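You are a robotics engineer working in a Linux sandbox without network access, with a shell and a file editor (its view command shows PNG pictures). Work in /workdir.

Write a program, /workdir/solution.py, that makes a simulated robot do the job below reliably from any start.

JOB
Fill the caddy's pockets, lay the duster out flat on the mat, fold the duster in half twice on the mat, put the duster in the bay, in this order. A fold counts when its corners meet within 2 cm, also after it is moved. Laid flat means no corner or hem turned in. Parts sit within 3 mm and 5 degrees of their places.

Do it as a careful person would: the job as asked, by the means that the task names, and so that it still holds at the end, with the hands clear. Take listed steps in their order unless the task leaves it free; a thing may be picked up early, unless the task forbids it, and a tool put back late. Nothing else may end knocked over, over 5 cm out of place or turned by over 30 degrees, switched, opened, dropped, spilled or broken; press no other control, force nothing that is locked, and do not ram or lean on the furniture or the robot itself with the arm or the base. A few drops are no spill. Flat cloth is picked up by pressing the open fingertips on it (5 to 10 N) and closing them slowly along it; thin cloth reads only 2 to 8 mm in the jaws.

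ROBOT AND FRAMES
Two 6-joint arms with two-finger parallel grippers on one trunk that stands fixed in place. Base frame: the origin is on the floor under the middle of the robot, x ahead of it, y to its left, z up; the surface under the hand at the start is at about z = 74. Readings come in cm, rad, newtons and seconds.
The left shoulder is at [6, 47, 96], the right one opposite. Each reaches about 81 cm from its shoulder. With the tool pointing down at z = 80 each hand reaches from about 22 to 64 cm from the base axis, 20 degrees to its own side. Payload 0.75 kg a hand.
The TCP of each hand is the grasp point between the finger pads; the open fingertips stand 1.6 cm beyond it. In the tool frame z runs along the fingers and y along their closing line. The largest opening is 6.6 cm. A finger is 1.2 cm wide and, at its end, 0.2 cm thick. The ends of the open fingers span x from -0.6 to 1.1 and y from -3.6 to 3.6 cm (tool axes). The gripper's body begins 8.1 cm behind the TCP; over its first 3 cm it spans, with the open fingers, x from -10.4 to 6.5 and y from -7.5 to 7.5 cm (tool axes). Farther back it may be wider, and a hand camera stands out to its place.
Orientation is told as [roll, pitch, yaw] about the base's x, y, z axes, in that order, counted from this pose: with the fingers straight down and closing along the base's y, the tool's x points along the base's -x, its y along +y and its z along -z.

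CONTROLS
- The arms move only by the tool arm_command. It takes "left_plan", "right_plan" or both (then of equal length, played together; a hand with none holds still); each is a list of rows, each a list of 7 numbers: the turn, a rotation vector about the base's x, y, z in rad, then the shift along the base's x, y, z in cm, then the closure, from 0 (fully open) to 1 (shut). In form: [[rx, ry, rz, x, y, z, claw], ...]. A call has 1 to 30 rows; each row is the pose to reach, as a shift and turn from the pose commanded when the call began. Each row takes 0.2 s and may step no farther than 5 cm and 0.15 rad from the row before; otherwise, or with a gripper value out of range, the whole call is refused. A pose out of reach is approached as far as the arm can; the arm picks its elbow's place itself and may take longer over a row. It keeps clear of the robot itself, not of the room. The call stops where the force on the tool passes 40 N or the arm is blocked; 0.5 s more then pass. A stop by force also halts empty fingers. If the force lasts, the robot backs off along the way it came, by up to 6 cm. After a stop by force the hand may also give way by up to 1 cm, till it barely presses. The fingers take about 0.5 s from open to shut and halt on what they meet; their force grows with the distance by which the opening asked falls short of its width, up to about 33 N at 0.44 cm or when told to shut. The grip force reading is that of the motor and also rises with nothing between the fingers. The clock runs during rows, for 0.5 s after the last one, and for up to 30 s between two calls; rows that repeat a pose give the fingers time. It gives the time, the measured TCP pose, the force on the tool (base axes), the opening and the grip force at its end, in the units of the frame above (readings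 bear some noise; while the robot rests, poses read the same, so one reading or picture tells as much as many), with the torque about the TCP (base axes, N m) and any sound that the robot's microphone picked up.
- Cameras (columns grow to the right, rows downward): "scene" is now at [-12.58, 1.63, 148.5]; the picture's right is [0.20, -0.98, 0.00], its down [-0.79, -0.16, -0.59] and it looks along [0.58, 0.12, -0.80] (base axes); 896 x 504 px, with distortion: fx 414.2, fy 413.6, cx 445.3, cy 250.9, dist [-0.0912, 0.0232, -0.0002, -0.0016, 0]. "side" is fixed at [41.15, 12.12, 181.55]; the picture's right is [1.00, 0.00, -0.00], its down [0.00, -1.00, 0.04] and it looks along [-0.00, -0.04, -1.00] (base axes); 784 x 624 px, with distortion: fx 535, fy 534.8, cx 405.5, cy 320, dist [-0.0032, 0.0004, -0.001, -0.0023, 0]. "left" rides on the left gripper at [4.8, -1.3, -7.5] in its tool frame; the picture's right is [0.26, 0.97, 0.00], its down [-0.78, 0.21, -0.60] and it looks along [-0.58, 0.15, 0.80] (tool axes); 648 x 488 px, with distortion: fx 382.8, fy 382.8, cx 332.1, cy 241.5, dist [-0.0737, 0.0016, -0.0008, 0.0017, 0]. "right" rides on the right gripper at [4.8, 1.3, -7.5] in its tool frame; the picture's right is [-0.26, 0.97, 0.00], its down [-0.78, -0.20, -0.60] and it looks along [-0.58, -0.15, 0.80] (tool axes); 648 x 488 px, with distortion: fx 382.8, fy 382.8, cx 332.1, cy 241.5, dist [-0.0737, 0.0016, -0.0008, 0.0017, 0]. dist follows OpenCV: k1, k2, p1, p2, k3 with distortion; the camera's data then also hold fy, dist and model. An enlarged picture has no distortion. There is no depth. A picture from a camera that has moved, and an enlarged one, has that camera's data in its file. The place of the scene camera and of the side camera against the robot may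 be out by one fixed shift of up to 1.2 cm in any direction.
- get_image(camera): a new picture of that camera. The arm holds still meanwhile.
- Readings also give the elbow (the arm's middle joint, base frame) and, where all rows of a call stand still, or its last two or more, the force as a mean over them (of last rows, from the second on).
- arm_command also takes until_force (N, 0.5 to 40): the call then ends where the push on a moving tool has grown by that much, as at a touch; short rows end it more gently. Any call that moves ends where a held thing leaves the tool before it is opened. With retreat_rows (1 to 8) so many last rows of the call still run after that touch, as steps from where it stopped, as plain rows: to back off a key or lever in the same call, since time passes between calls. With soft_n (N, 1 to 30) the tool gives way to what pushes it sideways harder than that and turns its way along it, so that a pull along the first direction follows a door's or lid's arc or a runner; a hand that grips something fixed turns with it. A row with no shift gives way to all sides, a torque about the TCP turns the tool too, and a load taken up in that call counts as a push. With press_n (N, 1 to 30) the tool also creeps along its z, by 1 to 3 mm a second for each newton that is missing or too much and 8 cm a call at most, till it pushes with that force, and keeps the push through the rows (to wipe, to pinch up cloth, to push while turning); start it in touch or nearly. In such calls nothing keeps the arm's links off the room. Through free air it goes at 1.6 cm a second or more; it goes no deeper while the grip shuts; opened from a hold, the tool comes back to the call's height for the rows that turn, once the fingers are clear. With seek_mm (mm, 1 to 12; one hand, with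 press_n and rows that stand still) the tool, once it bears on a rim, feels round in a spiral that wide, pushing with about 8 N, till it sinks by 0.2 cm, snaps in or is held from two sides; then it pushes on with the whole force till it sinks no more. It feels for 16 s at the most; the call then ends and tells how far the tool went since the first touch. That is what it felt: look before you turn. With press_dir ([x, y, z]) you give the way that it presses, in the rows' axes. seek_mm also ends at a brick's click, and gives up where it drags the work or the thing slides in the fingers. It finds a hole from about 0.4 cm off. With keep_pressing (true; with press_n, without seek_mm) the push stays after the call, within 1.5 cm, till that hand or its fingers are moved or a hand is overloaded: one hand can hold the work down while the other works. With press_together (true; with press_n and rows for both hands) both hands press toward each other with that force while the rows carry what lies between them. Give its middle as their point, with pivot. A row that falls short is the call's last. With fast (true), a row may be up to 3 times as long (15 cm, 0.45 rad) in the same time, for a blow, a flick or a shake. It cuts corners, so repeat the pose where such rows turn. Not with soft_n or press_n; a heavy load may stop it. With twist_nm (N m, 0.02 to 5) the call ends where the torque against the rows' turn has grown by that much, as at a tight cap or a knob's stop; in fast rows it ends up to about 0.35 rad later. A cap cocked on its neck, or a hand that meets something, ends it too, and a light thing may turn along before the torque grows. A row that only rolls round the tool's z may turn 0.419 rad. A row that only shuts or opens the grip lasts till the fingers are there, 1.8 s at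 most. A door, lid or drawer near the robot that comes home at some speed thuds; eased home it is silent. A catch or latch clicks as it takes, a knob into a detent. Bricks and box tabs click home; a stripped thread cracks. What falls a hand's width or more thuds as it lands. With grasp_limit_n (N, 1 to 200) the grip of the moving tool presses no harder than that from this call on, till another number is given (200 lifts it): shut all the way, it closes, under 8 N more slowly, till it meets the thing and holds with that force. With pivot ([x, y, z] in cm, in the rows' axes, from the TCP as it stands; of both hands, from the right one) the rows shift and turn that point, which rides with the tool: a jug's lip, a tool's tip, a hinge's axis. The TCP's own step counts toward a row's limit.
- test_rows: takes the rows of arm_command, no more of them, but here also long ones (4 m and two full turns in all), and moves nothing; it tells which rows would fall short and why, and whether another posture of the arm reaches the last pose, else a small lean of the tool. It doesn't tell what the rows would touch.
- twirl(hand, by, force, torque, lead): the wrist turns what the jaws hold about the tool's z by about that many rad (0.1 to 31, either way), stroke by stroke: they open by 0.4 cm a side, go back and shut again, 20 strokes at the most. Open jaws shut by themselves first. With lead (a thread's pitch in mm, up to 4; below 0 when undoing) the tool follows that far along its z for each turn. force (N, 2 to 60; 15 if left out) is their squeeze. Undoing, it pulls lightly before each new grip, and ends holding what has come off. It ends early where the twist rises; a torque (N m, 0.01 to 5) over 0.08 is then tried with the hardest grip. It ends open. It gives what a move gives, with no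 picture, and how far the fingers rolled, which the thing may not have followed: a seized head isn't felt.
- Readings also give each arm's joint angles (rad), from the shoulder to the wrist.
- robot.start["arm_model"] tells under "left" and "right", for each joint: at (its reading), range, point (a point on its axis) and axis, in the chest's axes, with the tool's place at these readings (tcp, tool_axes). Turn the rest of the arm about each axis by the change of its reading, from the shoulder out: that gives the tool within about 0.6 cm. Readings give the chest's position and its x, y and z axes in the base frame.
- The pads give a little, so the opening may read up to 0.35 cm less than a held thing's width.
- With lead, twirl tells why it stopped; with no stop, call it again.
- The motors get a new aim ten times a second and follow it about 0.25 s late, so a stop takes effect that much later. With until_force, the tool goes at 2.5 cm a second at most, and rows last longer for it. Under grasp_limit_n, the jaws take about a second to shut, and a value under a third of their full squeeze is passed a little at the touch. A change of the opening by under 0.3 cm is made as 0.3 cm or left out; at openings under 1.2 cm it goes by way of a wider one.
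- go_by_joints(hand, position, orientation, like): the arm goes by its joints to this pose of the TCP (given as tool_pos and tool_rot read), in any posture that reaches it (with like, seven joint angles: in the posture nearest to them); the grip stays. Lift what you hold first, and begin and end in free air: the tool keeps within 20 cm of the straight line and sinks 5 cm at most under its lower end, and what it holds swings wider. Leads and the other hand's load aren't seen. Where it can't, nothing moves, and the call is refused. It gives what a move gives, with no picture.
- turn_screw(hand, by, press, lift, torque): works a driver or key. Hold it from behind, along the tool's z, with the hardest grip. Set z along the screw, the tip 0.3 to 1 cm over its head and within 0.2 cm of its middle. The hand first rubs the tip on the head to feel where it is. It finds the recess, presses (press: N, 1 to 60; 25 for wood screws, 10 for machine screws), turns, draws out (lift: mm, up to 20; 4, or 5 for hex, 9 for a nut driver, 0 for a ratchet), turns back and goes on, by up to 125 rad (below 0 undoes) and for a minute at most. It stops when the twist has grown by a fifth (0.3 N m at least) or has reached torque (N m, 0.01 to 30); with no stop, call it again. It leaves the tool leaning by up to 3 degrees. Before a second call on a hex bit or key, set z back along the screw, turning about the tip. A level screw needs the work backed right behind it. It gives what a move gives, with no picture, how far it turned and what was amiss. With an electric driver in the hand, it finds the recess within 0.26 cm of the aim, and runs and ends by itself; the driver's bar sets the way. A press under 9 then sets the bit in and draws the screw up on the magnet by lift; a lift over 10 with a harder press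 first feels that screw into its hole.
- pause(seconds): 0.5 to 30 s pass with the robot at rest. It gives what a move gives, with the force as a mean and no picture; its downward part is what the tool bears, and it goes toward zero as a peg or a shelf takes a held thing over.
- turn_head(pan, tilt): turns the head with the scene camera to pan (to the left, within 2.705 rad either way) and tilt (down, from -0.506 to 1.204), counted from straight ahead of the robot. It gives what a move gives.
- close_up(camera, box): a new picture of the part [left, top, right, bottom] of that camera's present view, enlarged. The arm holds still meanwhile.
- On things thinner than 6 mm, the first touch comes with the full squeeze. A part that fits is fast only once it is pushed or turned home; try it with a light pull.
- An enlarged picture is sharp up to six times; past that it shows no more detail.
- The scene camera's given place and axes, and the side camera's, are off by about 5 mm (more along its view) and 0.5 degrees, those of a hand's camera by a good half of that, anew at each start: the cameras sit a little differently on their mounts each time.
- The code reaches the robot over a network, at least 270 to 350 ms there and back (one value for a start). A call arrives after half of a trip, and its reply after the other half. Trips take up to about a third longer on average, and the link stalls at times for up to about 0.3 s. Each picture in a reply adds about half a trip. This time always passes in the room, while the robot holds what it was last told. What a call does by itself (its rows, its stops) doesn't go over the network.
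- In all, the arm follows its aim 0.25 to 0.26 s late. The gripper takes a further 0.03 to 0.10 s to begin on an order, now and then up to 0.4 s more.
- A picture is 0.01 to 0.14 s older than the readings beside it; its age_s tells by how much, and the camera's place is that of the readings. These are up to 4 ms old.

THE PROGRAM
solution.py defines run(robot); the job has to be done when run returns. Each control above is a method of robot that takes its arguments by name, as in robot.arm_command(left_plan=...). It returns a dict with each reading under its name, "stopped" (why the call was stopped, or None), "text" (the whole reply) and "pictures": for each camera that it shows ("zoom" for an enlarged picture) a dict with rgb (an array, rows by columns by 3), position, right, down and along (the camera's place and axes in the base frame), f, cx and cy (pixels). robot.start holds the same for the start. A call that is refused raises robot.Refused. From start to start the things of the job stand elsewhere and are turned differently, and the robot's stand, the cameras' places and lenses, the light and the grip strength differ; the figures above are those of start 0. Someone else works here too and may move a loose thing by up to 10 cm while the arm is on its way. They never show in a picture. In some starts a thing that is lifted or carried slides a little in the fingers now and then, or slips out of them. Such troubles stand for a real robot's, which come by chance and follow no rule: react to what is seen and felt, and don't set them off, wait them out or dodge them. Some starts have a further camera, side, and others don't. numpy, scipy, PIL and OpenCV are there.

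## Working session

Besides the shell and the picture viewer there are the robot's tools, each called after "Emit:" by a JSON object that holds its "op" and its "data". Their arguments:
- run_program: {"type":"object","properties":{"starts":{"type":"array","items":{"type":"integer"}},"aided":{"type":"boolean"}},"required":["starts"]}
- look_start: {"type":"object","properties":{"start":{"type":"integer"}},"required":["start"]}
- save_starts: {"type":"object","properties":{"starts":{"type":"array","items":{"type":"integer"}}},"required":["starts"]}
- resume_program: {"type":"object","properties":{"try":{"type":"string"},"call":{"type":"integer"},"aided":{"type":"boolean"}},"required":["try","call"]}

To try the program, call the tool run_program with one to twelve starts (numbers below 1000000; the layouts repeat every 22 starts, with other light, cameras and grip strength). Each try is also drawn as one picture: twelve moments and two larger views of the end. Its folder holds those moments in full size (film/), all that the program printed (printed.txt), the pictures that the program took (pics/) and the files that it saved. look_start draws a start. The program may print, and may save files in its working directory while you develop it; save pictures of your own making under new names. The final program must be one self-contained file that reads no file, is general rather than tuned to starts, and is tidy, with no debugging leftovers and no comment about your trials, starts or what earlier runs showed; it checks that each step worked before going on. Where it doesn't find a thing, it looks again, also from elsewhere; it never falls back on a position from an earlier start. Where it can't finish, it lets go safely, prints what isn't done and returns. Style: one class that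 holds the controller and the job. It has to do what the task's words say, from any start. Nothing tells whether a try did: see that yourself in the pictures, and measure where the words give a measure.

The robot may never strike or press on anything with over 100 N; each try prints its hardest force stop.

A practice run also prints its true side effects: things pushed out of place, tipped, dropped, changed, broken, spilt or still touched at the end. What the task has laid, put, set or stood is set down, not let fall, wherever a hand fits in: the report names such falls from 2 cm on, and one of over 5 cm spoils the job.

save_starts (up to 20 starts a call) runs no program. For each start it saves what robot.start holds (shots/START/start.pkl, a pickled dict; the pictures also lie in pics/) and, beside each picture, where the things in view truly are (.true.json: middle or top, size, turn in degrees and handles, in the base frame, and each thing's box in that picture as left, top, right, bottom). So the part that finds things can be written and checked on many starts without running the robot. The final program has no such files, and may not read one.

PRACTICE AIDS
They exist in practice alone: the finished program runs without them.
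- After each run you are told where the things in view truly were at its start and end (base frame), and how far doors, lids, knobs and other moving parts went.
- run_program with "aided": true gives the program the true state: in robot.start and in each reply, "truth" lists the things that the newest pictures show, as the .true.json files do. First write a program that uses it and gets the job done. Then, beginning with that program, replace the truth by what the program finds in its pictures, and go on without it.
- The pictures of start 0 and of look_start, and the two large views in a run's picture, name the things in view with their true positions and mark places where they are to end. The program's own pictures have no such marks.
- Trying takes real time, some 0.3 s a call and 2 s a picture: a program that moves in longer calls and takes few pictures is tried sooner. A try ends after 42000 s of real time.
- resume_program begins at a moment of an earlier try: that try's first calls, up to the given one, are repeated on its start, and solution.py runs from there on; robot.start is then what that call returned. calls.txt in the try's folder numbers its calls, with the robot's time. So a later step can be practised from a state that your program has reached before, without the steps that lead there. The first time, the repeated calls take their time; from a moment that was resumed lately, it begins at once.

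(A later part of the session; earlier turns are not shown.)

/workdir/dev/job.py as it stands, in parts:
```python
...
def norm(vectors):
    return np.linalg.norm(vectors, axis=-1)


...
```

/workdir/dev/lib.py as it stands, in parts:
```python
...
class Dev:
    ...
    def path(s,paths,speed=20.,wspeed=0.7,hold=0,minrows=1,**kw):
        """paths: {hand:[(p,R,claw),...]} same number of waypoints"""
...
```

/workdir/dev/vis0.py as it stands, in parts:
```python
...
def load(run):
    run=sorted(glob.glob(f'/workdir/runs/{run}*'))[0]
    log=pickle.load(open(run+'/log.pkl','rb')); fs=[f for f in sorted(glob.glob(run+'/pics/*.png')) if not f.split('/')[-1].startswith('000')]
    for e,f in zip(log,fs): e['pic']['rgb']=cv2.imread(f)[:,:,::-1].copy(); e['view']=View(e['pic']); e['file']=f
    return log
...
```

```bash
cd /workdir; cat src/a_geom.py
```

```text
"""Fill the service caddy, then lay the duster flat, fold it twice and stow it in the bay.

Lengths are in cm and angles in rad. All places are told in a table frame: the base frame as the
scene camera sees it once that camera has been levelled on the cutting mat. Each arm is calibrated
into the same frame from its hand camera's pictures of the mat.
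"""
from collections import Counter
from functools import lru_cache, partial
from itertools import chain, permutations, product
from operator import attrgetter, itemgetter
from types import SimpleNamespace as Bag

import cv2
import numpy as np
from scipy import ndimage
from scipy.optimize import least_squares
from scipy.spatial.distance import cdist
from scipy.spatial.transform import Rotation

LEFT, RIGHT = "left", "right"
SIDE = {LEFT: 1.0, RIGHT: -1.0}
UP = np.array([0.0, 0.0, 1.0])
TABLE = 74.0
DOWNWARD = np.diag([-1.0, 1.0, -1.0])
FULL_GAP = 6.59
TIP = np.array([0.3, 0.0, 1.65])
HAND_CAMERA = np.array([4.8, 0.0, -7.5])
ROW_TIME = 0.2
MAT_HALF, MAT_CELL = 18.5, 37.0 / 8.5


# ---------------------------------------------------------------- geometry

def turn(vector):
    return cv2.Rodrigues(np.asarray(vector, float))[0]


def turn_of(matrix):
    return Rotation.from_matrix(matrix).as_rotvec()


def about_y(angle):
    c, s = np.cos(angle), np.sin(angle)
    return np.array([[c, 0, s], [0, 1, 0], [-s, 0, c]])


def about_z(angle):
    c, s = np.cos(angle), np.sin(angle)
    return np.array([[c, -s, 0], [s, c, 0], [0, 0, 1]])


def wrap(angle, period=2 * np.pi):
    return (angle + period / 2) % period - period / 2


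def norm(vectors):
    return np.linalg.norm(vectors, axis=-1)


def unit(vectors):
    vectors = np.asarray(vectors, float)
    return vectors / np.maximum(norm(vectors), 1e-9)[..., None]


def heading(vector):
    return float(np.arctan2(vector[1], vector[0]))


def toward(angle):
    return np.array([np.cos(angle), np.sin(angle)])


def across(vectors):
    """The plane vectors turned a quarter to the left."""
    vectors = np.asarray(vectors, float)
    return np.stack([-vectors[..., 1], vectors[..., 0]], -1)


def at_height(points, height):
    """The plane points raised to this height over the table."""
    points = np.asarray(points, float)[..., :2]
    return np.concatenate([points, np.broadcast_to(TABLE + height, points.shape[:-1])[..., None]], -1)


def square(centre, half, yaw=0.0):
    """Corners of a rectangle, counter-clockwise from the one at +x, +y."""
    return np.asarray(centre)[:2] + (np.array([[1, 1], [-1, 1], [-1, -1], [1, -1]]) * half) @ about_z(yaw)[:2, :2].T


def tool_axes(yaw, lean=0.0):
    """A tool that faces yaw, closes level and across it, and leans its fingers forward."""
    return about_z(yaw) @ about_y(np.pi - lean)


# ---------------------------------------------------------------- kinematics

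def arm_shape(model, chest, side):
    """Link lengths of an arm, with room for the errors that the calibration finds."""
    point, tcp = np.array(model["point"]), np.array(model["tcp"])
    upper = point[3] - point[1]
    slope = np.arctan2(upper[:2] @ toward(-side * model["at"][0]), upper[2])
    return Bag(side=side, shoulder=point[1] + chest, upper=norm(upper), crank=slope - model["at"][1],
               fore=norm(point[5] - point[3]), hand=norm(tcp - point[5]),
               limits=np.delete(np.array(model["range"]), 2, 0), errors=np.zeros(15))


def forward(arm, q):
    swing, elbow = about_z(-arm.side * q[0]), q[1] + q[2]
    axes = swing @ about_y(elbow) @ about_z(-arm.side * q[3]) @ about_y(q[4]) @ about_z(-arm.side * q[5])
    wrist = (arm.upper * about_y(q[1] + arm.crank) + arm.fore * about_y(elbow))[:, 2]
    return arm.shoulder + swing @ wrist + arm.hand * axes[:, 2], axes


def inverse(arm, place, axes, spare=1e-3):
    """Joint angles with the elbow up and the wrist bent down; a stretched arm if out of reach."""
    wrist = place - arm.hand * axes[:, 2] - arm.shoulder
    span = min(norm(wrist), arm.upper + arm.fore - spare)
    slope = np.arctan2(norm(wrist[:2]), wrist[2])
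    up = np.arccos(np.clip((arm.upper ** 2 + span ** 2 - arm.fore ** 2) / (2 * arm.upper * span), -1, 1))
    down = np.arccos(np.clip((arm.fore ** 2 + span ** 2 - arm.upper ** 2) / (2 * arm.fore * span), -1, 1))
    rest = (about_z(heading(wrist)) @ about_y(slope + down)).T @ axes
    return np.array([-arm.side * heading(wrist), slope - up - arm.crank, up + down + arm.crank,
                     -arm.side * np.arctan2(rest[1, 2], rest[0, 2]), np.arccos(np.clip(rest[2, 2], -1, 1)),
                     -arm.side * np.arctan2(rest[2, 1], -rest[2, 0])])


def true_pose(arm, place, axes, errors=None):
    """Where the tool really is when the motors read this pose."""
    errors = arm.errors if errors is None else errors
    place, axes = forward(arm, inverse(arm, place, axes) + errors[:6])
    return place + errors[6:9], axes


def motor_pose(arm, place, axes):
    """What the motors must read for the tool to be really at this pose, or as near as the arm reaches."""
    q = inverse(arm, place - arm.errors[6:9], axes, 0.9) - arm.errors[:6]
    return forward(arm, np.clip(q, arm.limits[:, 0] + 0.03, arm.limits[:, 1] - 0.03))


def reaches(arm, place, axes, spare=1.2):
    """Whether the arm takes this pose clear of its limits and of a straight wrist."""
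    place = place - arm.errors[6:9]
    if norm(place - arm.hand * axes[:, 2] - arm.shoulder) > arm.upper + arm.fore - spare:
        return False
    q = inverse(arm, place, axes) - arm.errors[:6]
    inside = np.all(q > arm.limits[:, 0] + 0.12) and np.all(q < arm.limits[:, 1] - [0.12, 0.06, 0.12, 0.12, 0.12, 0.12])
    return bool(inside and q[4] > 0.25 and abs(q[3]) < 1.9)


def rows_between(arms, starts, ends, stride, twist, least):
    """Even steps from one (place, axes, gap) of each hand to another, none longer than given.

    The tools go straight, and turn the way that their joints can follow.
    """
    angles = {hand: [inverse(arms[hand], *pose[:2]) for pose in (starts[hand], ends[hand])] for hand in starts}

    def between(hand, part):
        (place, _, gap), (q, end_q) = starts[hand], angles[hand]
        return (place + part * (ends[hand][0] - place), forward(arms[hand], q + part * (end_q - q))[1],
                gap + part * (ends[hand][2] - gap))

    count = least
    for hand in starts:
        axes = [between(hand, part)[1] for part in np.linspace(0, 1, 7)]
        swing = 6 * max(norm(turn_of(after @ before.T)) for before, after in zip(axes, axes[1:]))
        count = max(count, norm(ends[hand][0] - starts[hand][0]) / stride, swing / twist)
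    count = int(np.ceil(count - 1e-6))
    return [{hand: between(hand, part) for hand in starts} for part in np.arange(1, count + 1) / count]


def run_up(arm, place, axes):
    """Waypoints down to a pose that leave each joint running one fixed way, so that its friction repeats."""
    q = inverse(arm, place, axes)
    rise = inverse(arm, place + 1.5 * UP, axes) - q
    return [forward(arm, q + np.where(rise > -1e-3, 1, -1) * np.maximum(np.abs(rise), 0.022)), (), (place, axes)]


@lru_cache(None)
def hull_of(gap):
    """Points on the gripper's outside in the tool frame; the first eight are the finger ends."""
    points = []
    for z in (1.65, 0.8, *np.arange(0.0, -7.1, -1.0)):
        half, thick = min(0.6 + 0.27 * (1.7 - z), 2.4), min(0.25 + 0.52 * (1.7 - z), 4.0)
        points += [[0.3 + x, side * (gap / 2 + y), z] for x in np.linspace(-half, half, 2 if z > 0 else 4)
                   for side in (-1, 1) for y in np.linspace(0, thick, 2 if z > -2 else 3)]
    blocks = [((-2, -0.5, 1, 2.5), np.linspace(-7.5, 7.5, 11), (-8, -11)),
              ((3.7, 5.1, 6.5), np.linspace(-2.7, 2.7, 5), (-5.6, -7.1, -8.6)),
              (np.linspace(-12, -3.5, 7), np.linspace(-3, 3, 5), (-8, -11.5, -15)),
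              ((-4, 0, 4), (-4, 0, 4), (-15, -20, -23))]
    return np.array(points + [[x, y, z] for xs, ys, zs in blocks for x in xs for y in ys for z in zs], float)


def body(place, axes, gap):
    return place + hull_of(gap) @ axes.T


def tip_offset(axes):
    """From the TCP to the point midway between the fingertips' lowest edges."""
    return axes @ (TIP + [0.6 * np.clip(-axes[2, 0] / 0.2, -1, 1), 0, 0])


def tip_pose(spot, axes):
    return spot - tip_offset(axes), axes


# ---------------------------------------------------------------- cameras

def view_of(picture):
    u, _, vt = np.linalg.svd(np.stack([picture["right"], picture["down"], picture["along"]], 1))
    return Bag(rgb=picture["rgb"], axes=u @ vt, place=np.array(picture["position"], float),
               focal=np.array([picture["f"], picture.get("fy", picture["f"])], float),
               centre=np.array([picture["cx"], picture["cy"]], float),
               dist=np.array(picture.get("dist", np.zeros(5)), float), maps={})


def posed(view, place, axes):
    return Bag(**{**vars(view), "place": place, "axes": axes})


def nudged(view, change, pivot):
    """The view turned by change[:3] about the pivot, then shifted by change[3:]."""
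    rotation = turn(change[:3])
    return posed(view, pivot + rotation @ (view.place - pivot) + change[3:], rotation @ view.axes)


def project(view, points):
    local = (np.asarray(points, float) - view.place) @ view.axes
    x, y = np.moveaxis(local[..., :2] / np.maximum(local[..., 2:], 1e-3), -1, 0)
    k1, k2, p1, p2, k3 = view.dist
    r2 = np.minimum(x * x + y * y, 2.5)
    gain = 1 + r2 * (k1 + r2 * (k2 + r2 * k3))
    bent = [x * gain + 2 * p1 * x * y + p2 * (r2 + 2 * x * x), y * gain + p1 * (r2 + 2 * y * y) + 2 * p2 * x * y]
    return np.stack(bent, -1) * view.focal + view.centre


def rays(view, pixels):
    plain = (np.asarray(pixels, float) - view.centre) / view.focal
    if view.dist.any() and plain.size:
        plain = cv2.undistortPoints(plain.reshape(-1, 1, 2), np.eye(3), view.dist).reshape(plain.shape)
    return np.concatenate([plain, np.ones(plain.shape[:-1] + (1,))], -1) @ view.axes.T


def on_level(view, pixels, height=0.0):
    """Where the pixels' rays meet the level plane at this height over the table."""
    ray = rays(view, pixels)
    return view.place + ray * ((TABLE + height - view.place[2]) / np.minimum(ray[..., 2], -0.02))[..., None]


def in_picture(view, pixels, margin=3):
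    size = np.array(view.rgb.shape[1::-1])
    return np.all((pixels > margin) & (pixels < size - 1 - margin), -1)


def sample(image, pixels, outside=np.nan):
    flat = np.asarray(pixels, np.float32).reshape(-1, 2)
    grid = np.concatenate([flat, np.zeros((1000 - len(flat) % 1000, 2), np.float32)]).reshape(-1, 1000, 2)
    values = cv2.remap(image.astype(np.float32, copy=False), grid, None, cv2.INTER_LINEAR,
                       borderMode=cv2.BORDER_CONSTANT, borderValue=(outside,) * 4)
    return values.reshape((-1,) + image.shape[2:])[:len(flat)].reshape(np.shape(pixels)[:-1] + image.shape[2:])


def colours(view):
    """Smoothed, white-balanced colour, hue (degrees), saturation and value of a view, and its plainest masks."""
    if not view.maps:
        smooth = cv2.GaussianBlur(view.rgb.astype(np.float32), (0, 0), 0.8)
        sparse = smooth[::6, ::6].reshape(-1, 3)
        greys = sparse[(np.ptp(sparse, axis=1) < 0.2 * sparse.max(1)) & (sparse.max(1) > 70)]
        if len(greys) > 200:
            smooth /= np.median(greys / greys.mean(1, keepdims=True), 0)
        hue, sat, val = cv2.split(cv2.cvtColor(smooth, cv2.COLOR_RGB2HSV))
        view.maps.update(smooth=smooth, hue=hue, sat=sat, val=val,
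                         green=(hue > 115) & (hue < 180) & (sat > 0.3) & (val > 35),
                         pale=(sat < 0.2) & (val > 95))
    return Bag(**view.maps)


def peak_offsets(score, steps, least, weight=1.0):
    """For each row of scores, the place of its best peak between the steps, and whether it has one."""
    score = np.nan_to_num(score)
    peaks = (score == ndimage.maximum_filter1d(score, 3, 1)) & (score > least)
    rating = (score * weight * peaks)[:, 1:-1]
    best = rating.argmax(1) + 1
    before, top, after = (score[np.arange(len(best)), best + k] for k in (-1, 0, 1))
    shift = 0.5 * (before - after) / np.minimum(before - 2 * top + after, -1e-6)
    return steps[best] + np.clip(shift, -1, 1) * (steps[1] - steps[0]), rating.max(1) > 0


def profiles(view, image, points, tangents, steps):
    """Cuts through the image across model edges: their pixels, normals (to the left) and values."""
    pixels = project(view, points)
    along = unit(project(view, points + 0.05 * tangents) - pixels)
    normals = -across(along)
    cuts = pixels[:, None] + steps[None, :, None] * normals[:, None]
    return pixels, normals, np.mean([sample(image, cuts + k * along[:, None]) for k in (-1.5, 0, 1.5)], 0)


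def misfit(view, match):
    return np.sum((project(view, match.points) - match.pixels) * match.normals, -1)


# ---------------------------------------------------------------- the mat

def mat_lines(mat):
    """Points on the mat's grid lines and on its rim, their tangents, and which lie on the grid."""
    run = np.arange(-17.0, 17.1, 0.85)
    free = run[np.abs(wrap(run, MAT_CELL)) > 0.4]
    lines = [(k * MAT_CELL, free, side) for k in range(-4, 5) for side in (0, 1)]
    lines += [(MAT_HALF, run, side) for side in range(4)]
    points, tangents, grid = [], [], []
    for offset, stops, side in lines:
        out = toward(mat.yaw + side * np.pi / 2)
        points.append(at_height(mat.centre + offset * out - stops[:, None] * across(out), 0.0))
        tangents.append(np.tile(np.r_[-across(out), 0], (len(stops), 1)))
        grid.append(np.full(len(stops), offset < MAT_HALF))
    return np.vstack(points), np.vstack(tangents), np.concatenate(grid)


def match_mat(view, mat, reach):
    points, tangents, grid = mat_lines(mat)
    seen = in_picture(view, project(view, points)) & ((points - view.place) @ view.axes[:, 2] > 3)
    maps, steps = colours(view), np.arange(-reach - 3, reach + 3.1, 0.5)
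    pixels, normals, cut = profiles(view, np.dstack([maps.smooth[..., 0], maps.green]),
                                    points[seen], tangents[seen], steps)
    red, green = cut[..., 0], cut[..., 1]
    inner, middle, outer = red[:, :-12], red[:, 6:-6], red[:, 12:]
    line = (middle - (inner + outer) / 2) * (middle > np.maximum(inner, outer)) * (green[:, 12:] > 0.9)
    rim = (red[:, 8:-4] - red[:, 4:-8]) / 4 * (green[:, 12:] < 0.1)
    offsets, good = peak_offsets(np.where(grid[seen, None], line, rim) * (green[:, :-12] > 0.9), steps[6:-6], 3.5)
    return Bag(points=points[seen][good], normals=normals[good],
               pixels=(pixels + offsets[:, None] * normals)[good])


def mat_votes(view, stride):
    """Sparse pixels that show mat (+1) or bare table (-1)."""
    maps = colours(view)
    green = cv2.morphologyEx(maps.green.astype(np.uint8), cv2.MORPH_OPEN, np.ones((5, 5), np.uint8))
    votes = (green * 1.0 - maps.pale)[::stride, ::stride]
    rows, columns = np.nonzero(votes)
    return np.stack([columns, rows], -1) * float(stride), votes[rows, columns]


def mat_overlap(spots, votes, centre, yaw, softness):
    local = (spots[:, :2] - centre) @ about_z(yaw)[:2, :2]
    wrong = np.minimum((MAT_HALF - np.abs(local).max(1)) * votes, 0)
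    return np.sqrt(np.log1p((wrong / softness) ** 2))


def find_mat(view):
    """The mat's centre and yaw as this view shows them, or None."""
    pixels, votes = mat_votes(view, 3)
    spots = on_level(view, pixels)
    near = norm(spots[:, :2]) < 110
    if np.sum(votes[near] > 0) < 150:
        return None
    guess = np.r_[np.median(spots[near & (votes > 0), :2], 0), 0.0]
    near &= norm(spots[:, :2] - guess[:2]) < 36
    fits = []
    for guess[2] in (-0.5, 0.0, 0.5):
        fit = least_squares(lambda a: mat_overlap(spots[near], votes[near], a[:2], a[2], 2.0), guess)
        fits.append(least_squares(lambda a: mat_overlap(spots[near], votes[near], a[:2], a[2], 0.4), fit.x))
    best = min(fits, key=lambda fit: fit.cost).x
    return Bag(centre=best[:2], yaw=wrap(best[2], np.pi / 2))


def align_to_mat(view, mat, pivot, rough):
    """The view moved till it agrees with the mat, with the edge matches that bear it out, or None."""
    if rough:
        pixels, votes = mat_votes(view, 8)
        change = np.zeros(6)
        for softness in (1.0, 0.3):
            change = least_squares(lambda a: np.r_[
                mat_overlap(on_level(nudged(view, a, pivot), pixels), votes, mat.centre, mat.yaw, softness),
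                a[:3] / 0.03, a[3:] / 0.2], change, max_nfev=25).x
        view = nudged(view, change, pivot)
    for reach in (13, 6, 3):
        match = match_mat(view, mat, reach)
        if len(match.points) < 80:
            return None
        fit = least_squares(lambda a: np.r_[misfit(nudged(view, a, pivot), match), 3 * a[:3], 0.1 * a[3:]],
                            np.zeros(6), loss="cauchy", f_scale=reach / 6)
        view = nudged(view, fit.x, pivot)
    good = np.abs(misfit(view, match)) < 0.7
    if good.mean() < 0.7 or good.sum() < 80:
        return None
    return view, Bag(**{key: value[good] for key, value in vars(match).items()})


def hand_view(arm, shot, errors=None):
    """A hand camera's picture with the place that the camera really had."""
    errors = arm.errors if errors is None else errors
    place, axes = true_pose(arm, *shot.reading, errors)
    mount = shot.reading[1].T @ (shot.view.place - shot.reading[0]) + errors[9:12]
    return posed(shot.view, place + axes @ mount, axes @ turn(errors[12:]) @ shot.reading[1].T @ shot.view.axes)
```

```bash
cd /workdir; ls runs | sed 's/_start.*//' | sort | uniq -c | tail -12; grep -h -E "ERR (fold1|nudged)" runs/047*/log.txt | cut -c1-110 | head -50; echo; for d in runs/048*; do grep -E "FOLD|ERR" $d/log.txt | cut -d']' -f2- | cut -c1-130; done | head -120
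```

```text
      1 038
     12 039
      1 040
      1 041
      1 042
      1 043
     12 044
      1 045
      1 046
     12 047
     12 048
     12 049
[124|p8|t313|r1647] ERR fold1 [-1.  -0.5  0. ] [-1.3 -0.5 -0.3] top 2.0
[102|p7|t271|r1487] ERR fold1 [-3.5  0.5  0. ] [-1.   0.6 -0.4] top 2.6
[231|p29|t550|r2912] ERR fold1 [-2.92  1.57  0.5 ] [-0.01  0.9  -0.5 ] top 3.5
[152|p9|t410|r2240] ERR fold1 [-0.2  0.1 -0.1] [-0.49 -0.71 -1.5 ] top 1.9
[158|p10|t426|r2294] ERR nudged [-0.2 -0.  -0.1] [-0.49 -0.61 -1.5 ] top 1.9

 FOLD1 v l
 ERR hang1 [-2.9  0.6 -0.9] [-1.7  0.3  0.2] top 18.4
 ERR held1 [-0.5  0.3  0. ] [-0.5  0.  -0.2] top 3.8
 ERR fold1 [-0.5  0.2  0. ] [-0.5  0.  -0.2] top 1.9
 FOLD2 c l
 ERR ridge [-0.3  0.2  0. ] [-0.4  0.  -0.1] top 3.7
 ERR hang2 max 3.7 top 20.0 | top [-2.5  2.6  0.6] | in-top [-1.9  2.1 -1.2] | in-bot [-1.1  1.6 -1.2]
 ERR swept max 2.1 top 11.9 | top [-1.5  1.   0.4] | in-top [-0.7  2.   0. ] | in-bot [-0.5  1.5  0. ]
 ERR held2 max 2.2 top 5.0 | top [-1.6  0.8  0.5] | in-top [-0.9  2.   0. ] | in-bot [-0.7  1.4  0. ]
 ERR fold2 max 2.1 top 2.6 | top [-1.5  0.5  0.4] | in-top [-1.   1.8 -0.1] | in-bot [-0.7  1.4 -0.1]
 FOLD1 v h
 ERR hang1 [-5.58 -2.45 -0.4 ] [-2.1  -0.42 -0.3 ] top 17.9
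 ERR held1 [-2.28 -2.42 -0.6 ] [-1.7  -0.51  0.  ] top 3.7
 ERR fold1 [-2.38 -2.32 -0.6 ] [-1.8  -0.51  0.  ] top 2.1
 FOLD2 a h
 ERR ridge [-1.69 -1.51 -0.8 ] [-1.59 -1.31  0.  ] top 3.8
 ERR hang2 max 3.2 top 19.1 | top [0.28 2.   0.2 ] | in-top [-1.    0.49 -1.8 ] | in-bot [-0.1  0.1 -2.3]
 ERR swept max 4.2 top 12.9 | top [0.18 2.   0.3 ] | in-top [-0.73  4.09 -0.1 ] | in-bot [-0.02  3.   -0.1 ]
 ERR held2 max 3.6 top 5.4 | top [0.09 1.3  0.8 ] | in-top [-1.13  3.39 -0.2 ] | in-bot [-0.42  2.8   0.  ]
 ERR fold2 max 3.6 top 3.8 | top [0.09 1.3  0.8 ] | in-top [-1.13  3.39 -0.2 ] | in-bot [-0.32  2.8   0.  ]
 FOLD1 d n
 ERR hang1 [-7.51  1.15  0.9 ] [-1.5  -0.01  0.5 ] top 18.6
 ERR held1 [-0.5 -0.2 -0.1] [-1.4  -0.31 -0.4 ] top 3.8
 ERR fold1 [-0.5 -0.2 -0.1] [-1.4  -0.41 -0.4 ] top 2.0
 FOLD2 b h
 ERR ridge [-0.2 -0.1 -0.1] [-1.3  -0.51 -0.4 ] top 3.7
 ERR hang2 max 4.7 top 21.1 | top [0.77 4.61 0.8 ] | in-top [ 0.38  3.7  -0.3 ] | in-bot [ 0.28  2.7  -0.4 ]
 ERR swept max 1.6 top 10.4 | top [0.29 1.3  0.3 ] | in-top [-0.21  1.6   0.3 ] | in-bot [-0.71  1.1   0.1 ]
 ERR held2 max 1.6 top 5.6 | top [0.09 1.   0.3 ] | in-top [-0.31  1.5   0.3 ] | in-bot [-0.71  1.    0.1 ]
 ERR fold2 max 1.6 top 2.1 | top [0.09 1.   0.3 ] | in-top [-0.31  1.5   0.3 ] | in-bot [-0.71  1.    0.1 ]
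 FOLD1 d h
 ERR hang1 [-0.5 -0.3  0.2] [-0.4  0.2  0.2] top 17.8
 ERR held1 [-0.8 -0.4 -0.2] [-1.2 -0.1  0. ] top 3.6
 ERR fold1 [-0.9 -0.4 -0.2] [-1.2 -0.1  0. ] top 1.9
 FOLD2 c h
 ERR ridge [-0.6 -0.4 -0.2] [-1. -0.  0.] top 3.7
 ERR hang2 max 2.9 top 20.2 | top [-0.   2.   0.9] | in-top [-0.3  1.1  0. ] | in-bot [ 0.1  1.  -1.8]
 ERR swept max 3.2 top 12.2 | top [-0.   3.2  0.1] | in-top [-0.5  2.6  0. ] | in-bot [0.1 1.8 0. ]
 ERR held2 max 3.2 top 4.7 | top [-0.   3.2  0.4] | in-top [-0.2  2.8  0.2] | in-bot [0.7 2.5 0.2]
 ERR fold2 max 3.0 top 2.8 | top [-0.   3.   0.4] | in-top [-0.3  2.6  0.2] | in-bot [0.6 2.4 0.2]
 FOLD1 v l
 ERR hang1 [-1.   1.5  0.2] [-2.7  2.4 -2.2] top 17.4
 ERR held1 [-1.1  1.   0. ] [-0.3  1.4 -0.2] top 3.3
 ERR fold1 [-1.1  1.2  0. ] [-0.8  1.3 -0.1] top 2.1
 FOLD2 a l
 ERR ridge [-1.3  0.9  0. ] [ 0.1  1.1 -0.3] top 3.7
 ERR hang2 max 19.4 top 18.9 | top [2.6 2.9 2. ] | in-top [ 5.9  1.1 -4.1] | in-bot [ -5.79 -13.6   -3.9 ]
 ERR swept max 20.2 top 9.9 | top [0.6 0.9 1.1] | in-top [2.9 4.1 0.3] | in-bot [ -5.49 -14.3    0.1 ]
 ERR held2 max 21.9 top 5.3 | top [-0.1 -0.   0.6] | in-top [-0.21  7.9   0.  ] | in-bot [ -6.59 -13.01   0.  ]
 ERR fold2 max 22.0 top 5.3 | top [-0.2 -1.1  0.4] | in-top [-0.31  8.7   0.  ] | in-bot [ -6.59 -12.41   0.  ]
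 FOLD1 d h
 ERR hang1 [-1.9  2.1  4.2] [-1.7  2.1 -0.3] top 17.5
 ERR held1 [-2.   5.4  0. ] [-1.8  2.1 -0.1] top 3.6
 ERR fold1 [-2.2  5.4  0. ] [-1.8  2.1 -0.1] top 2.1
 FOLD1 v l
 ERR hang1 [-0.51  1.19 -0.1 ] [-3.53  2.66 -0.5 ] top 17.8
 ERR held1 [-3.71  0.96  0.  ] [-0.83  2.69 -0.3 ] top 3.7
 ERR fold1 [-3.81  0.76  0.  ] [-1.13  2.59 -0.3 ] top 2.7
 FOLD2 c h
 ERR ridge [-3.9   0.26  0.  ] [-0.53  2.69 -0.4 ] top 3.5
 ERR hang2 max 6.5 top 19.1 | top [-2.95  4.37 -1.8 ] | in-top [-4.05  4.26 -2.8 ] | in-bot [-0.52  1.99  0.2 ]
 ERR swept max 7.1 top 13.0 | top [-3.06  5.97  0.1 ] | in-top [-3.77  6.06  0.  ] | in-bot [-1.    0.39  1.4 ]
 ERR held2 max 6.3 top 5.3 | top [-3.45  4.36 -0.1 ] | in-top [-3.85  4.96 -0.1 ] | in-bot [-1.3  -0.01  1.3 ]
 ERR fold2 max 6.3 top 2.8 | top [-3.45  4.16 -0.2 ] | in-top [-3.95  4.86 -0.3 ] | in-bot [-1.3  -0.01  1.1 ]
 FOLD1 v l
 ERR hang1 [-0.7  -0.11 -0.3 ] [-0.2 -0.1 -0.3] top 17.4
 ERR held1 [-0.29 -0.41 -0.2 ] [-0.99 -0.42  0.  ] top 3.6
 ERR fold1 [-0.19 -0.3  -0.2 ] [-0.99 -0.32  0.  ] top 1.9
 FOLD2 a l
 ERR ridge [ 0.  -0.2 -0.2] [-0.89 -0.42 -0.1 ] top 3.9
 ERR hang2 max 12.6 top 20.5 | top [-7.1  10.27 -2.  ] | in-top [-5.44  7.4  -3.  ] | in-bot [-1.42  1.07 -1.7 ]
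 ERR swept max 6.1 top 12.4 | top [-3.2   5.14  0.  ] | in-top [-3.52  1.23  0.3 ] | in-bot [-1.63  1.57  0.  ]
 ERR held2 max 4.3 top 3.8 | top [-3.05  2.84  1.2 ] | in-top [-3.62  0.83  0.3 ] | in-bot [-1.82  1.27  0.1 ]
 ERR fold2 max 4.4 top 2.5 | top [-3.15  2.74  1.3 ] | in-top [-3.62  0.83  0.3 ] | in-bot [-1.82  1.27  0.2 ]
 FOLD1 d h
 ERR hang1 [-0.05 -2.8  -2.4 ] [-0.38 -1.01 -0.1 ] top 17.7
 ERR held1 [ 1.52 -1.27 -0.4 ] [-1.97 -1.64  0.  ] top 3.6
 ERR fold1 [ 1.32 -1.27 -0.4 ] [-1.87 -1.54  0.1 ] top 2.6
 FOLD2 b h
 ERR ridge [ 1.52 -0.87 -0.4 ] [-1.77 -1.53  0.1 ] top 4.1
 ERR hang2 max 5.7 top 20.1 | top [-4.26  3.32 -1.7 ] | in-top [-1.25  2.58 -2.1 ] | in-bot [ 0.48  1.01 -1.9 ]
 ERR swept max 3.3 top 11.7 | top [1.95 2.64 0.2 ] | in-top [1.65 2.53 0.1 ] | in-bot [1.37 1.83 0.  ]
 ERR held2 max 2.6 top 5.6 | top [1.06 2.22 0.7 ] | in-top [0.55 2.51 0.  ] | in-bot [0.57 1.71 0.  ]
 ERR fold2 max 2.5 top 3.8 | top [1.16 2.12 0.4 ] | in-top [0.65 2.41 0.  ] | in-bot [0.57 1.71 0.  ]
 FOLD1 v l
 ERR hang1 [0.24 2.91 4.1 ] [-3.6   5.23 -2.2 ] top 17.7
 ERR held1 [-6.18  3.98  0.  ] [-0.5   5.39 -0.1 ] top 3.2
 ERR fold1 [-5.98  4.09  0.  ] [ 0.2  5.4 -0.1] top 2.3
 FOLD1 d s
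 ERR hang1 [-1.3 -0.2  0.2] [-0.7 -0.  -0.3] top 17.9
 ERR held1 [-1.7  0.2 -0.1] [-0.7 -0.1 -0.7] top 3.7
 ERR fold1 [-1.7  0.2 -0.1] [-0.8 -0.2 -0.8] top 1.9
 FOLD2 c l
 ERR ridge [-1.3  0.1 -0.2] [-0.6 -0.3 -0.9] top 3.8
 ERR hang2 max 2.7 top 19.9 | top [1.4 1.7 0.4] | in-top [-0.91  2.5  -0.5 ] | in-bot [0.4 0.4 0.2]
 ERR swept max 3.1 top 13.9 | top [1.8 0.8 0. ] | in-top [-1.11  2.    0.  ] | in-bot [0.3 0.3 0.1]
 ERR held2 max 3.2 top 6.0 | top [1.4 1.1 0.2] | in-top [-1.71  1.9   0.  ] | in-bot [0.2 0.4 0.2]
 ERR fold2 max 3.1 top 2.4 | top [1.2 1.1 0.2] | in-top [-1.81  1.9   0.  ] | in-bot [0.1 0.3 0.2]
 FOLD1 v h
 ERR hang1 [-1.1  0.8 -0.8] [-1.5 -0.4  0.2] top 17.7
 ERR held1 [-0.2  0.9 -0.2] [-0.7 -0.3 -0.1] top 3.8
 ERR fold1 [-0.3  0.8 -0.2] [-0.7 -0.3 -0.1] top 1.8
 FOLD2 a h
 ERR ridge [-0.3  0.8 -0.2] [-0.7 -0.2  0. ] top 3.6
 ERR hang2 max 2.6 top 18.4 | top [0.7 1.6 0.6] | in-top [-1.2  1.  -1. ] | in-bot [-0.8  0.5 -0.5]
 ERR swept max 2.5 top 13.4 | top [1.2 1.1 0. ] | in-top [-0.51  2.4   0.  ] | in-bot [-0.4  1.3  0. ]
 ERR held2 max 2.5 top 4.5 | top [0.5 1.  0.4] | in-top [-0.91  2.3   0.5 ] | in-bot [-0.6  1.2  0.1]
 ERR fold2 max 2.5 top 2.5 | top [0.4 0.8 0.5] | in-top [-0.91  2.3   0.6 ] | in-bot [-0.7  1.2  0.1]
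 FOLD1 d h
 ERR hang1 [-0.81  0.59 -0.3 ] [-1.21  1.19 -0.1 ] top 18.4
 ERR held1 [-0.91  0.79  0.  ] [-0.61  0.59 -0.2 ] top 3.6
 ERR fold1 [-0.91  0.79  0.  ] [-0.71  0.69 -0.2 ] top 2.0
 FOLD2 a h
 ERR ridge [-0.61  0.49  0.  ] [-0.3  0.3 -0.2] top 3.7
 ERR hang2 max 19.2 top 17.6 | top [-1.91  0.68 -0.2 ] | in-top [-1.04  2.99 -2.7 ] | in-bot [  1.19 -16.09  -2.6 ]
 ERR swept max 19.6 top 11.0 | top [-0.51  0.59 -0.7 ] | in-top [-1.47  5.68 -0.7 ] | in-bot [  1.36 -13.68  -0.6 ]
 ERR held2 max 20.4 top 5.9 | top [-0.31  0.9  -0.4 ] | in-top [-3.61  8.76 -3.  ] | in-bot [  0.83 -11.19  -3.  ]
 ERR fold2 max 20.2 top 4.3 | top [-0.21  0.8  -0.5 ] | in-top [-4.1   8.15 -2.5 ] | in-bot [  0.44 -11.5   -2.5 ]
 FOLD1 d h
 ERR hang1 [-0.7 -0.6 -0.2] [-0.9  0.2  0.2] top 17.8
```

```bash
cd /workdir; grep -h -E "ERR ridge|FOLD2" runs/047*/log.txt | cut -c1-150; echo; for d in runs/049*; do grep -E "FOLD2|REDO|ERR (fold2|redo|fold1)|step" $d/log.txt | cut -d']' -f2- | cut -c1-130; done | head -90
cat > /tmp/a.py <<'E'
import sys; sys.path.insert(0,'/workdir/dev')
from dbg import *
import glob
for d in sorted(glob.glob('/workdir/runs/048*')):
    log=pickle.load(open(d+'/log.pkl','rb')); T={e['n']:e for e in log}
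    for l in open(d+'/log.txt'):
        if 'ERR ridge' in l:
            n=int(l[1:].split('|')[0]); e=T[max(k for k in T if k<=n)]; C=np.array(e['truth']['duster']['own_corners']); D=norm(C[:,None]-C[None])
            print(d[-8:],n,np.sort(D[np.triu_indices(4,1)]))
print(e['truth']['duster']); print(e['arms']['left'].limits)
E
python3 /tmp/a.py
```

```text
[124|p8|t313|r1647] FOLD2 (0.0, 4, 0.7)
[133|p10|t338|r1753] ERR ridge [-0.4 -0.3 -0.3] [-1.2 -0.6 -0.4] lower 27.6 upper 27.9 top 3.7
[158|p10|t426|r2294] FOLD2 (1.0, 4, 0.7)
[168|p12|t457|r2463] ERR ridge [-0.1  0.2 -0.1] [-0.29 -0.8  -1.5 ] lower 28.2 upper 29.2 top 3.9

 ERR fold1 [-0.3  1.7 -1.3] [-0.1  0.8 -0.5] top 1.9
 FOLD2 (5.5, 11) 3 0.7 x
   step 5.5 o 0.24 [38.76 -8.89 74.52]
   step 11 o 0.19 [44.14 -9.41 74.56]
 ERR fold2 max 26.6 top 4.2 | top [0.2 2.5 2.2] | in-top [ 0.01 15.7  -0.2 ] | in-bot [-17.9   -3.89   1.5 ]
 ERR fold1 [-1.02  2.89  0.6 ] [-0.39 -1.1  -0.6 ] top 2.3
 ERR fold1 [-2.71  0.88 -0.4 ] [-1.09 -0.91 -1.6 ] top 3.9
 ERR fold1 [-1.19 -1.41  0.  ] [-3.89 -1.63 -0.6 ] top 2.1
 ERR fold1 [-1.01  1.49 -1.2 ] [-1.01  0.99 -0.8 ] top 1.9
 FOLD2 (4.5, 8, 11.5) 0 0 x
   step 4.5 o 0.31 [37.7  -8.93 74.61]
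   step 8 o 0.29 [41.06 -8.92 74.55]
   step 11.5 o 0.22 [44.74 -8.91 74.5 ]
 ERR fold2 max 21.4 top 6.1 | top [-2.11  1.29  0.  ] | in-top [-4.51 16.27  0.1 ] | in-bot [-14.38  -2.7    0.  ]
 ERR fold1 [-0.7   0.19  0.  ] [-1.29 -0.51 -0.4 ] top 2.0
 FOLD2 (5.5, 11) 3 0 x
   step 5.5 o 0.36 [39.36  6.5  74.56]
   step 11 o 0.48 [44.71  6.29 74.39]
 ERR fold2 max 3.2 top 2.7 | top [-0.22  2.2   0.2 ] | in-top [-0.33  2.5   0.  ] | in-bot [-1.83  2.58  0.  ]
 REDO 4.0 0 y
 ERR redo max 3.4 top 2.5 | top [-0.93  2.49  0.3 ] | in-top [-0.63  3.09  0.1 ] | in-bot [-1.53  3.08  0.1 ]
 REDO 2.0 0.7 y
 ERR redo max 1.8 top 2.1 | top [ 0.41 -0.5   0.6 ] | in-top [0.8  0.41 0.8 ] | in-bot [-0.31  1.    0.  ]
 ERR fold1 [2.94 3.36 0.1 ] [-0.58 -1.31  0.  ] top 3.6
 ERR fold1 [-1.   1.1 -0.4] [-0.3  0.7 -0.1] top 2.0
 FOLD2 (5.5, 11) 3 0 x
   step 5.5 o 0.31 [39.15  5.62 74.71]
   step 11 o 0.4 [44.52  5.63 74.53]
 ERR fold2 max 3.5 top 2.2 | top [ 2.2  -0.99  0.7 ] | in-top [2.2  0.91 0.1 ] | in-bot [-0.8  0.8  0.1]
 REDO 4.0 0.7 x
 ERR redo max 5.1 top 2.7 | top [ 4.9  -0.39  0.5 ] | in-top [4.9  1.51 0.  ] | in-bot [ 1.4 -0.4  0. ]
 REDO 4.0 0 x
 ERR redo max 8.0 top 3.1 | top [-0.9 -1.3  0.3] | in-top [-7.21  2.68  0.  ] | in-bot [-7.9   1.48  0.  ]
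 ERR fold1 [-1.2 -0.5 -0.8] [-0.9 -1.   0. ] top 2.1
 FOLD2 (4.5, 8, 11.5) 2.5 0 y
   step 4.5 o 0.19 [38.08  5.97 74.53]
   step 8 o 0.25 [41.47  6.09 74.61]
   step 11.5 o 0.28 [44.96  6.18 74.49]
 ERR fold2 max 26.3 top 3.8 | top [1.19 4.   0.7 ] | in-top [ 1.65 19.8   0.  ] | in-bot [-10.19  -3.63   0.  ]
 ERR fold1 [-1.6   0.21  0.6 ] [-1.1  -0.09 -0.1 ] top 2.0
 FOLD2 (4.5, 8, 11.5) 0 0 x
   step 4.5 o 0.45 [38.75  5.36 74.61]
   step 8 o 0.33 [42.18  5.37 74.48]
   step 11.5 o 0.88 [45.78  5.45 74.49]
 ERR fold2 max 9.6 top 5.8 | top [-0.91 -1.89 -0.2 ] | in-top [-8.47  3.96 -0.4 ] | in-bot [-7.01 -1.65 -0.5 ]
 ERR fold1 [-2.9  -0.39  0.  ] [-2.3  -0.59 -0.5 ] top 2.1
_start10 139 [ 0.36  0.41 26.9  26.9  27.1  27.1 ]
_start11 246 [ 2.06  2.4  25.55 26.8  27.01 28.36]
_start13 143 [ 0.24  1.45 26.81 26.91 27.31 27.41]
_start14 127 [ 0.75  1.   25.81 25.86 26.2  26.23]
_start14 237 [ 1.14  1.58 25.91 26.72 27.02 27.83]
_start15 149 [ 2.77  3.91 25.6  26.14 28.3  28.88]
_start16 98 [ 0.28  0.99 28.26 28.46 28.62 28.82]
_start16 221 [ 1.79  2.35 26.11 26.92 27.82 28.53]
8_start6 205 [ 1.12  1.32 26.82 26.92 27.13 27.2 ]
8_start6 345 [ 0.73  0.88 26.91 27.13 27.7  27.92]
8_start8 121 [ 0.47  0.78 28.61 28.9  29.1  29.4 ]
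8_start9 166 [ 0.33  1.1  26.63 26.71 26.8  26.9 ]
8_start9 282 [ 0.2   1.02 27.66 27.67 28.43 28.43]
{'name': 'duster', 'centre': [37.6, -3.7, 74.5], 'corners': [[42.3, 10.7, 74.1], [28.3, 7.3, 74.9], [29.7, -15.6, 75.4], [43.5, -17.7, 74.6]], 'top_z': 77.6, 'own_corners': [[43.5, -17.7, 74.6], [44.1, -16.9, 74.8], [42.3, 10.7, 74.3], [42.3, 10.7, 74.1]], 'lies_open': 0.47}
[[-3.05  3.05]
 [-1.82  1.22]
 [ 0.03  3.11]
 [-3.05  3.05]
 [-1.83  2.2 ]
 [-3.05  3.05]]
```

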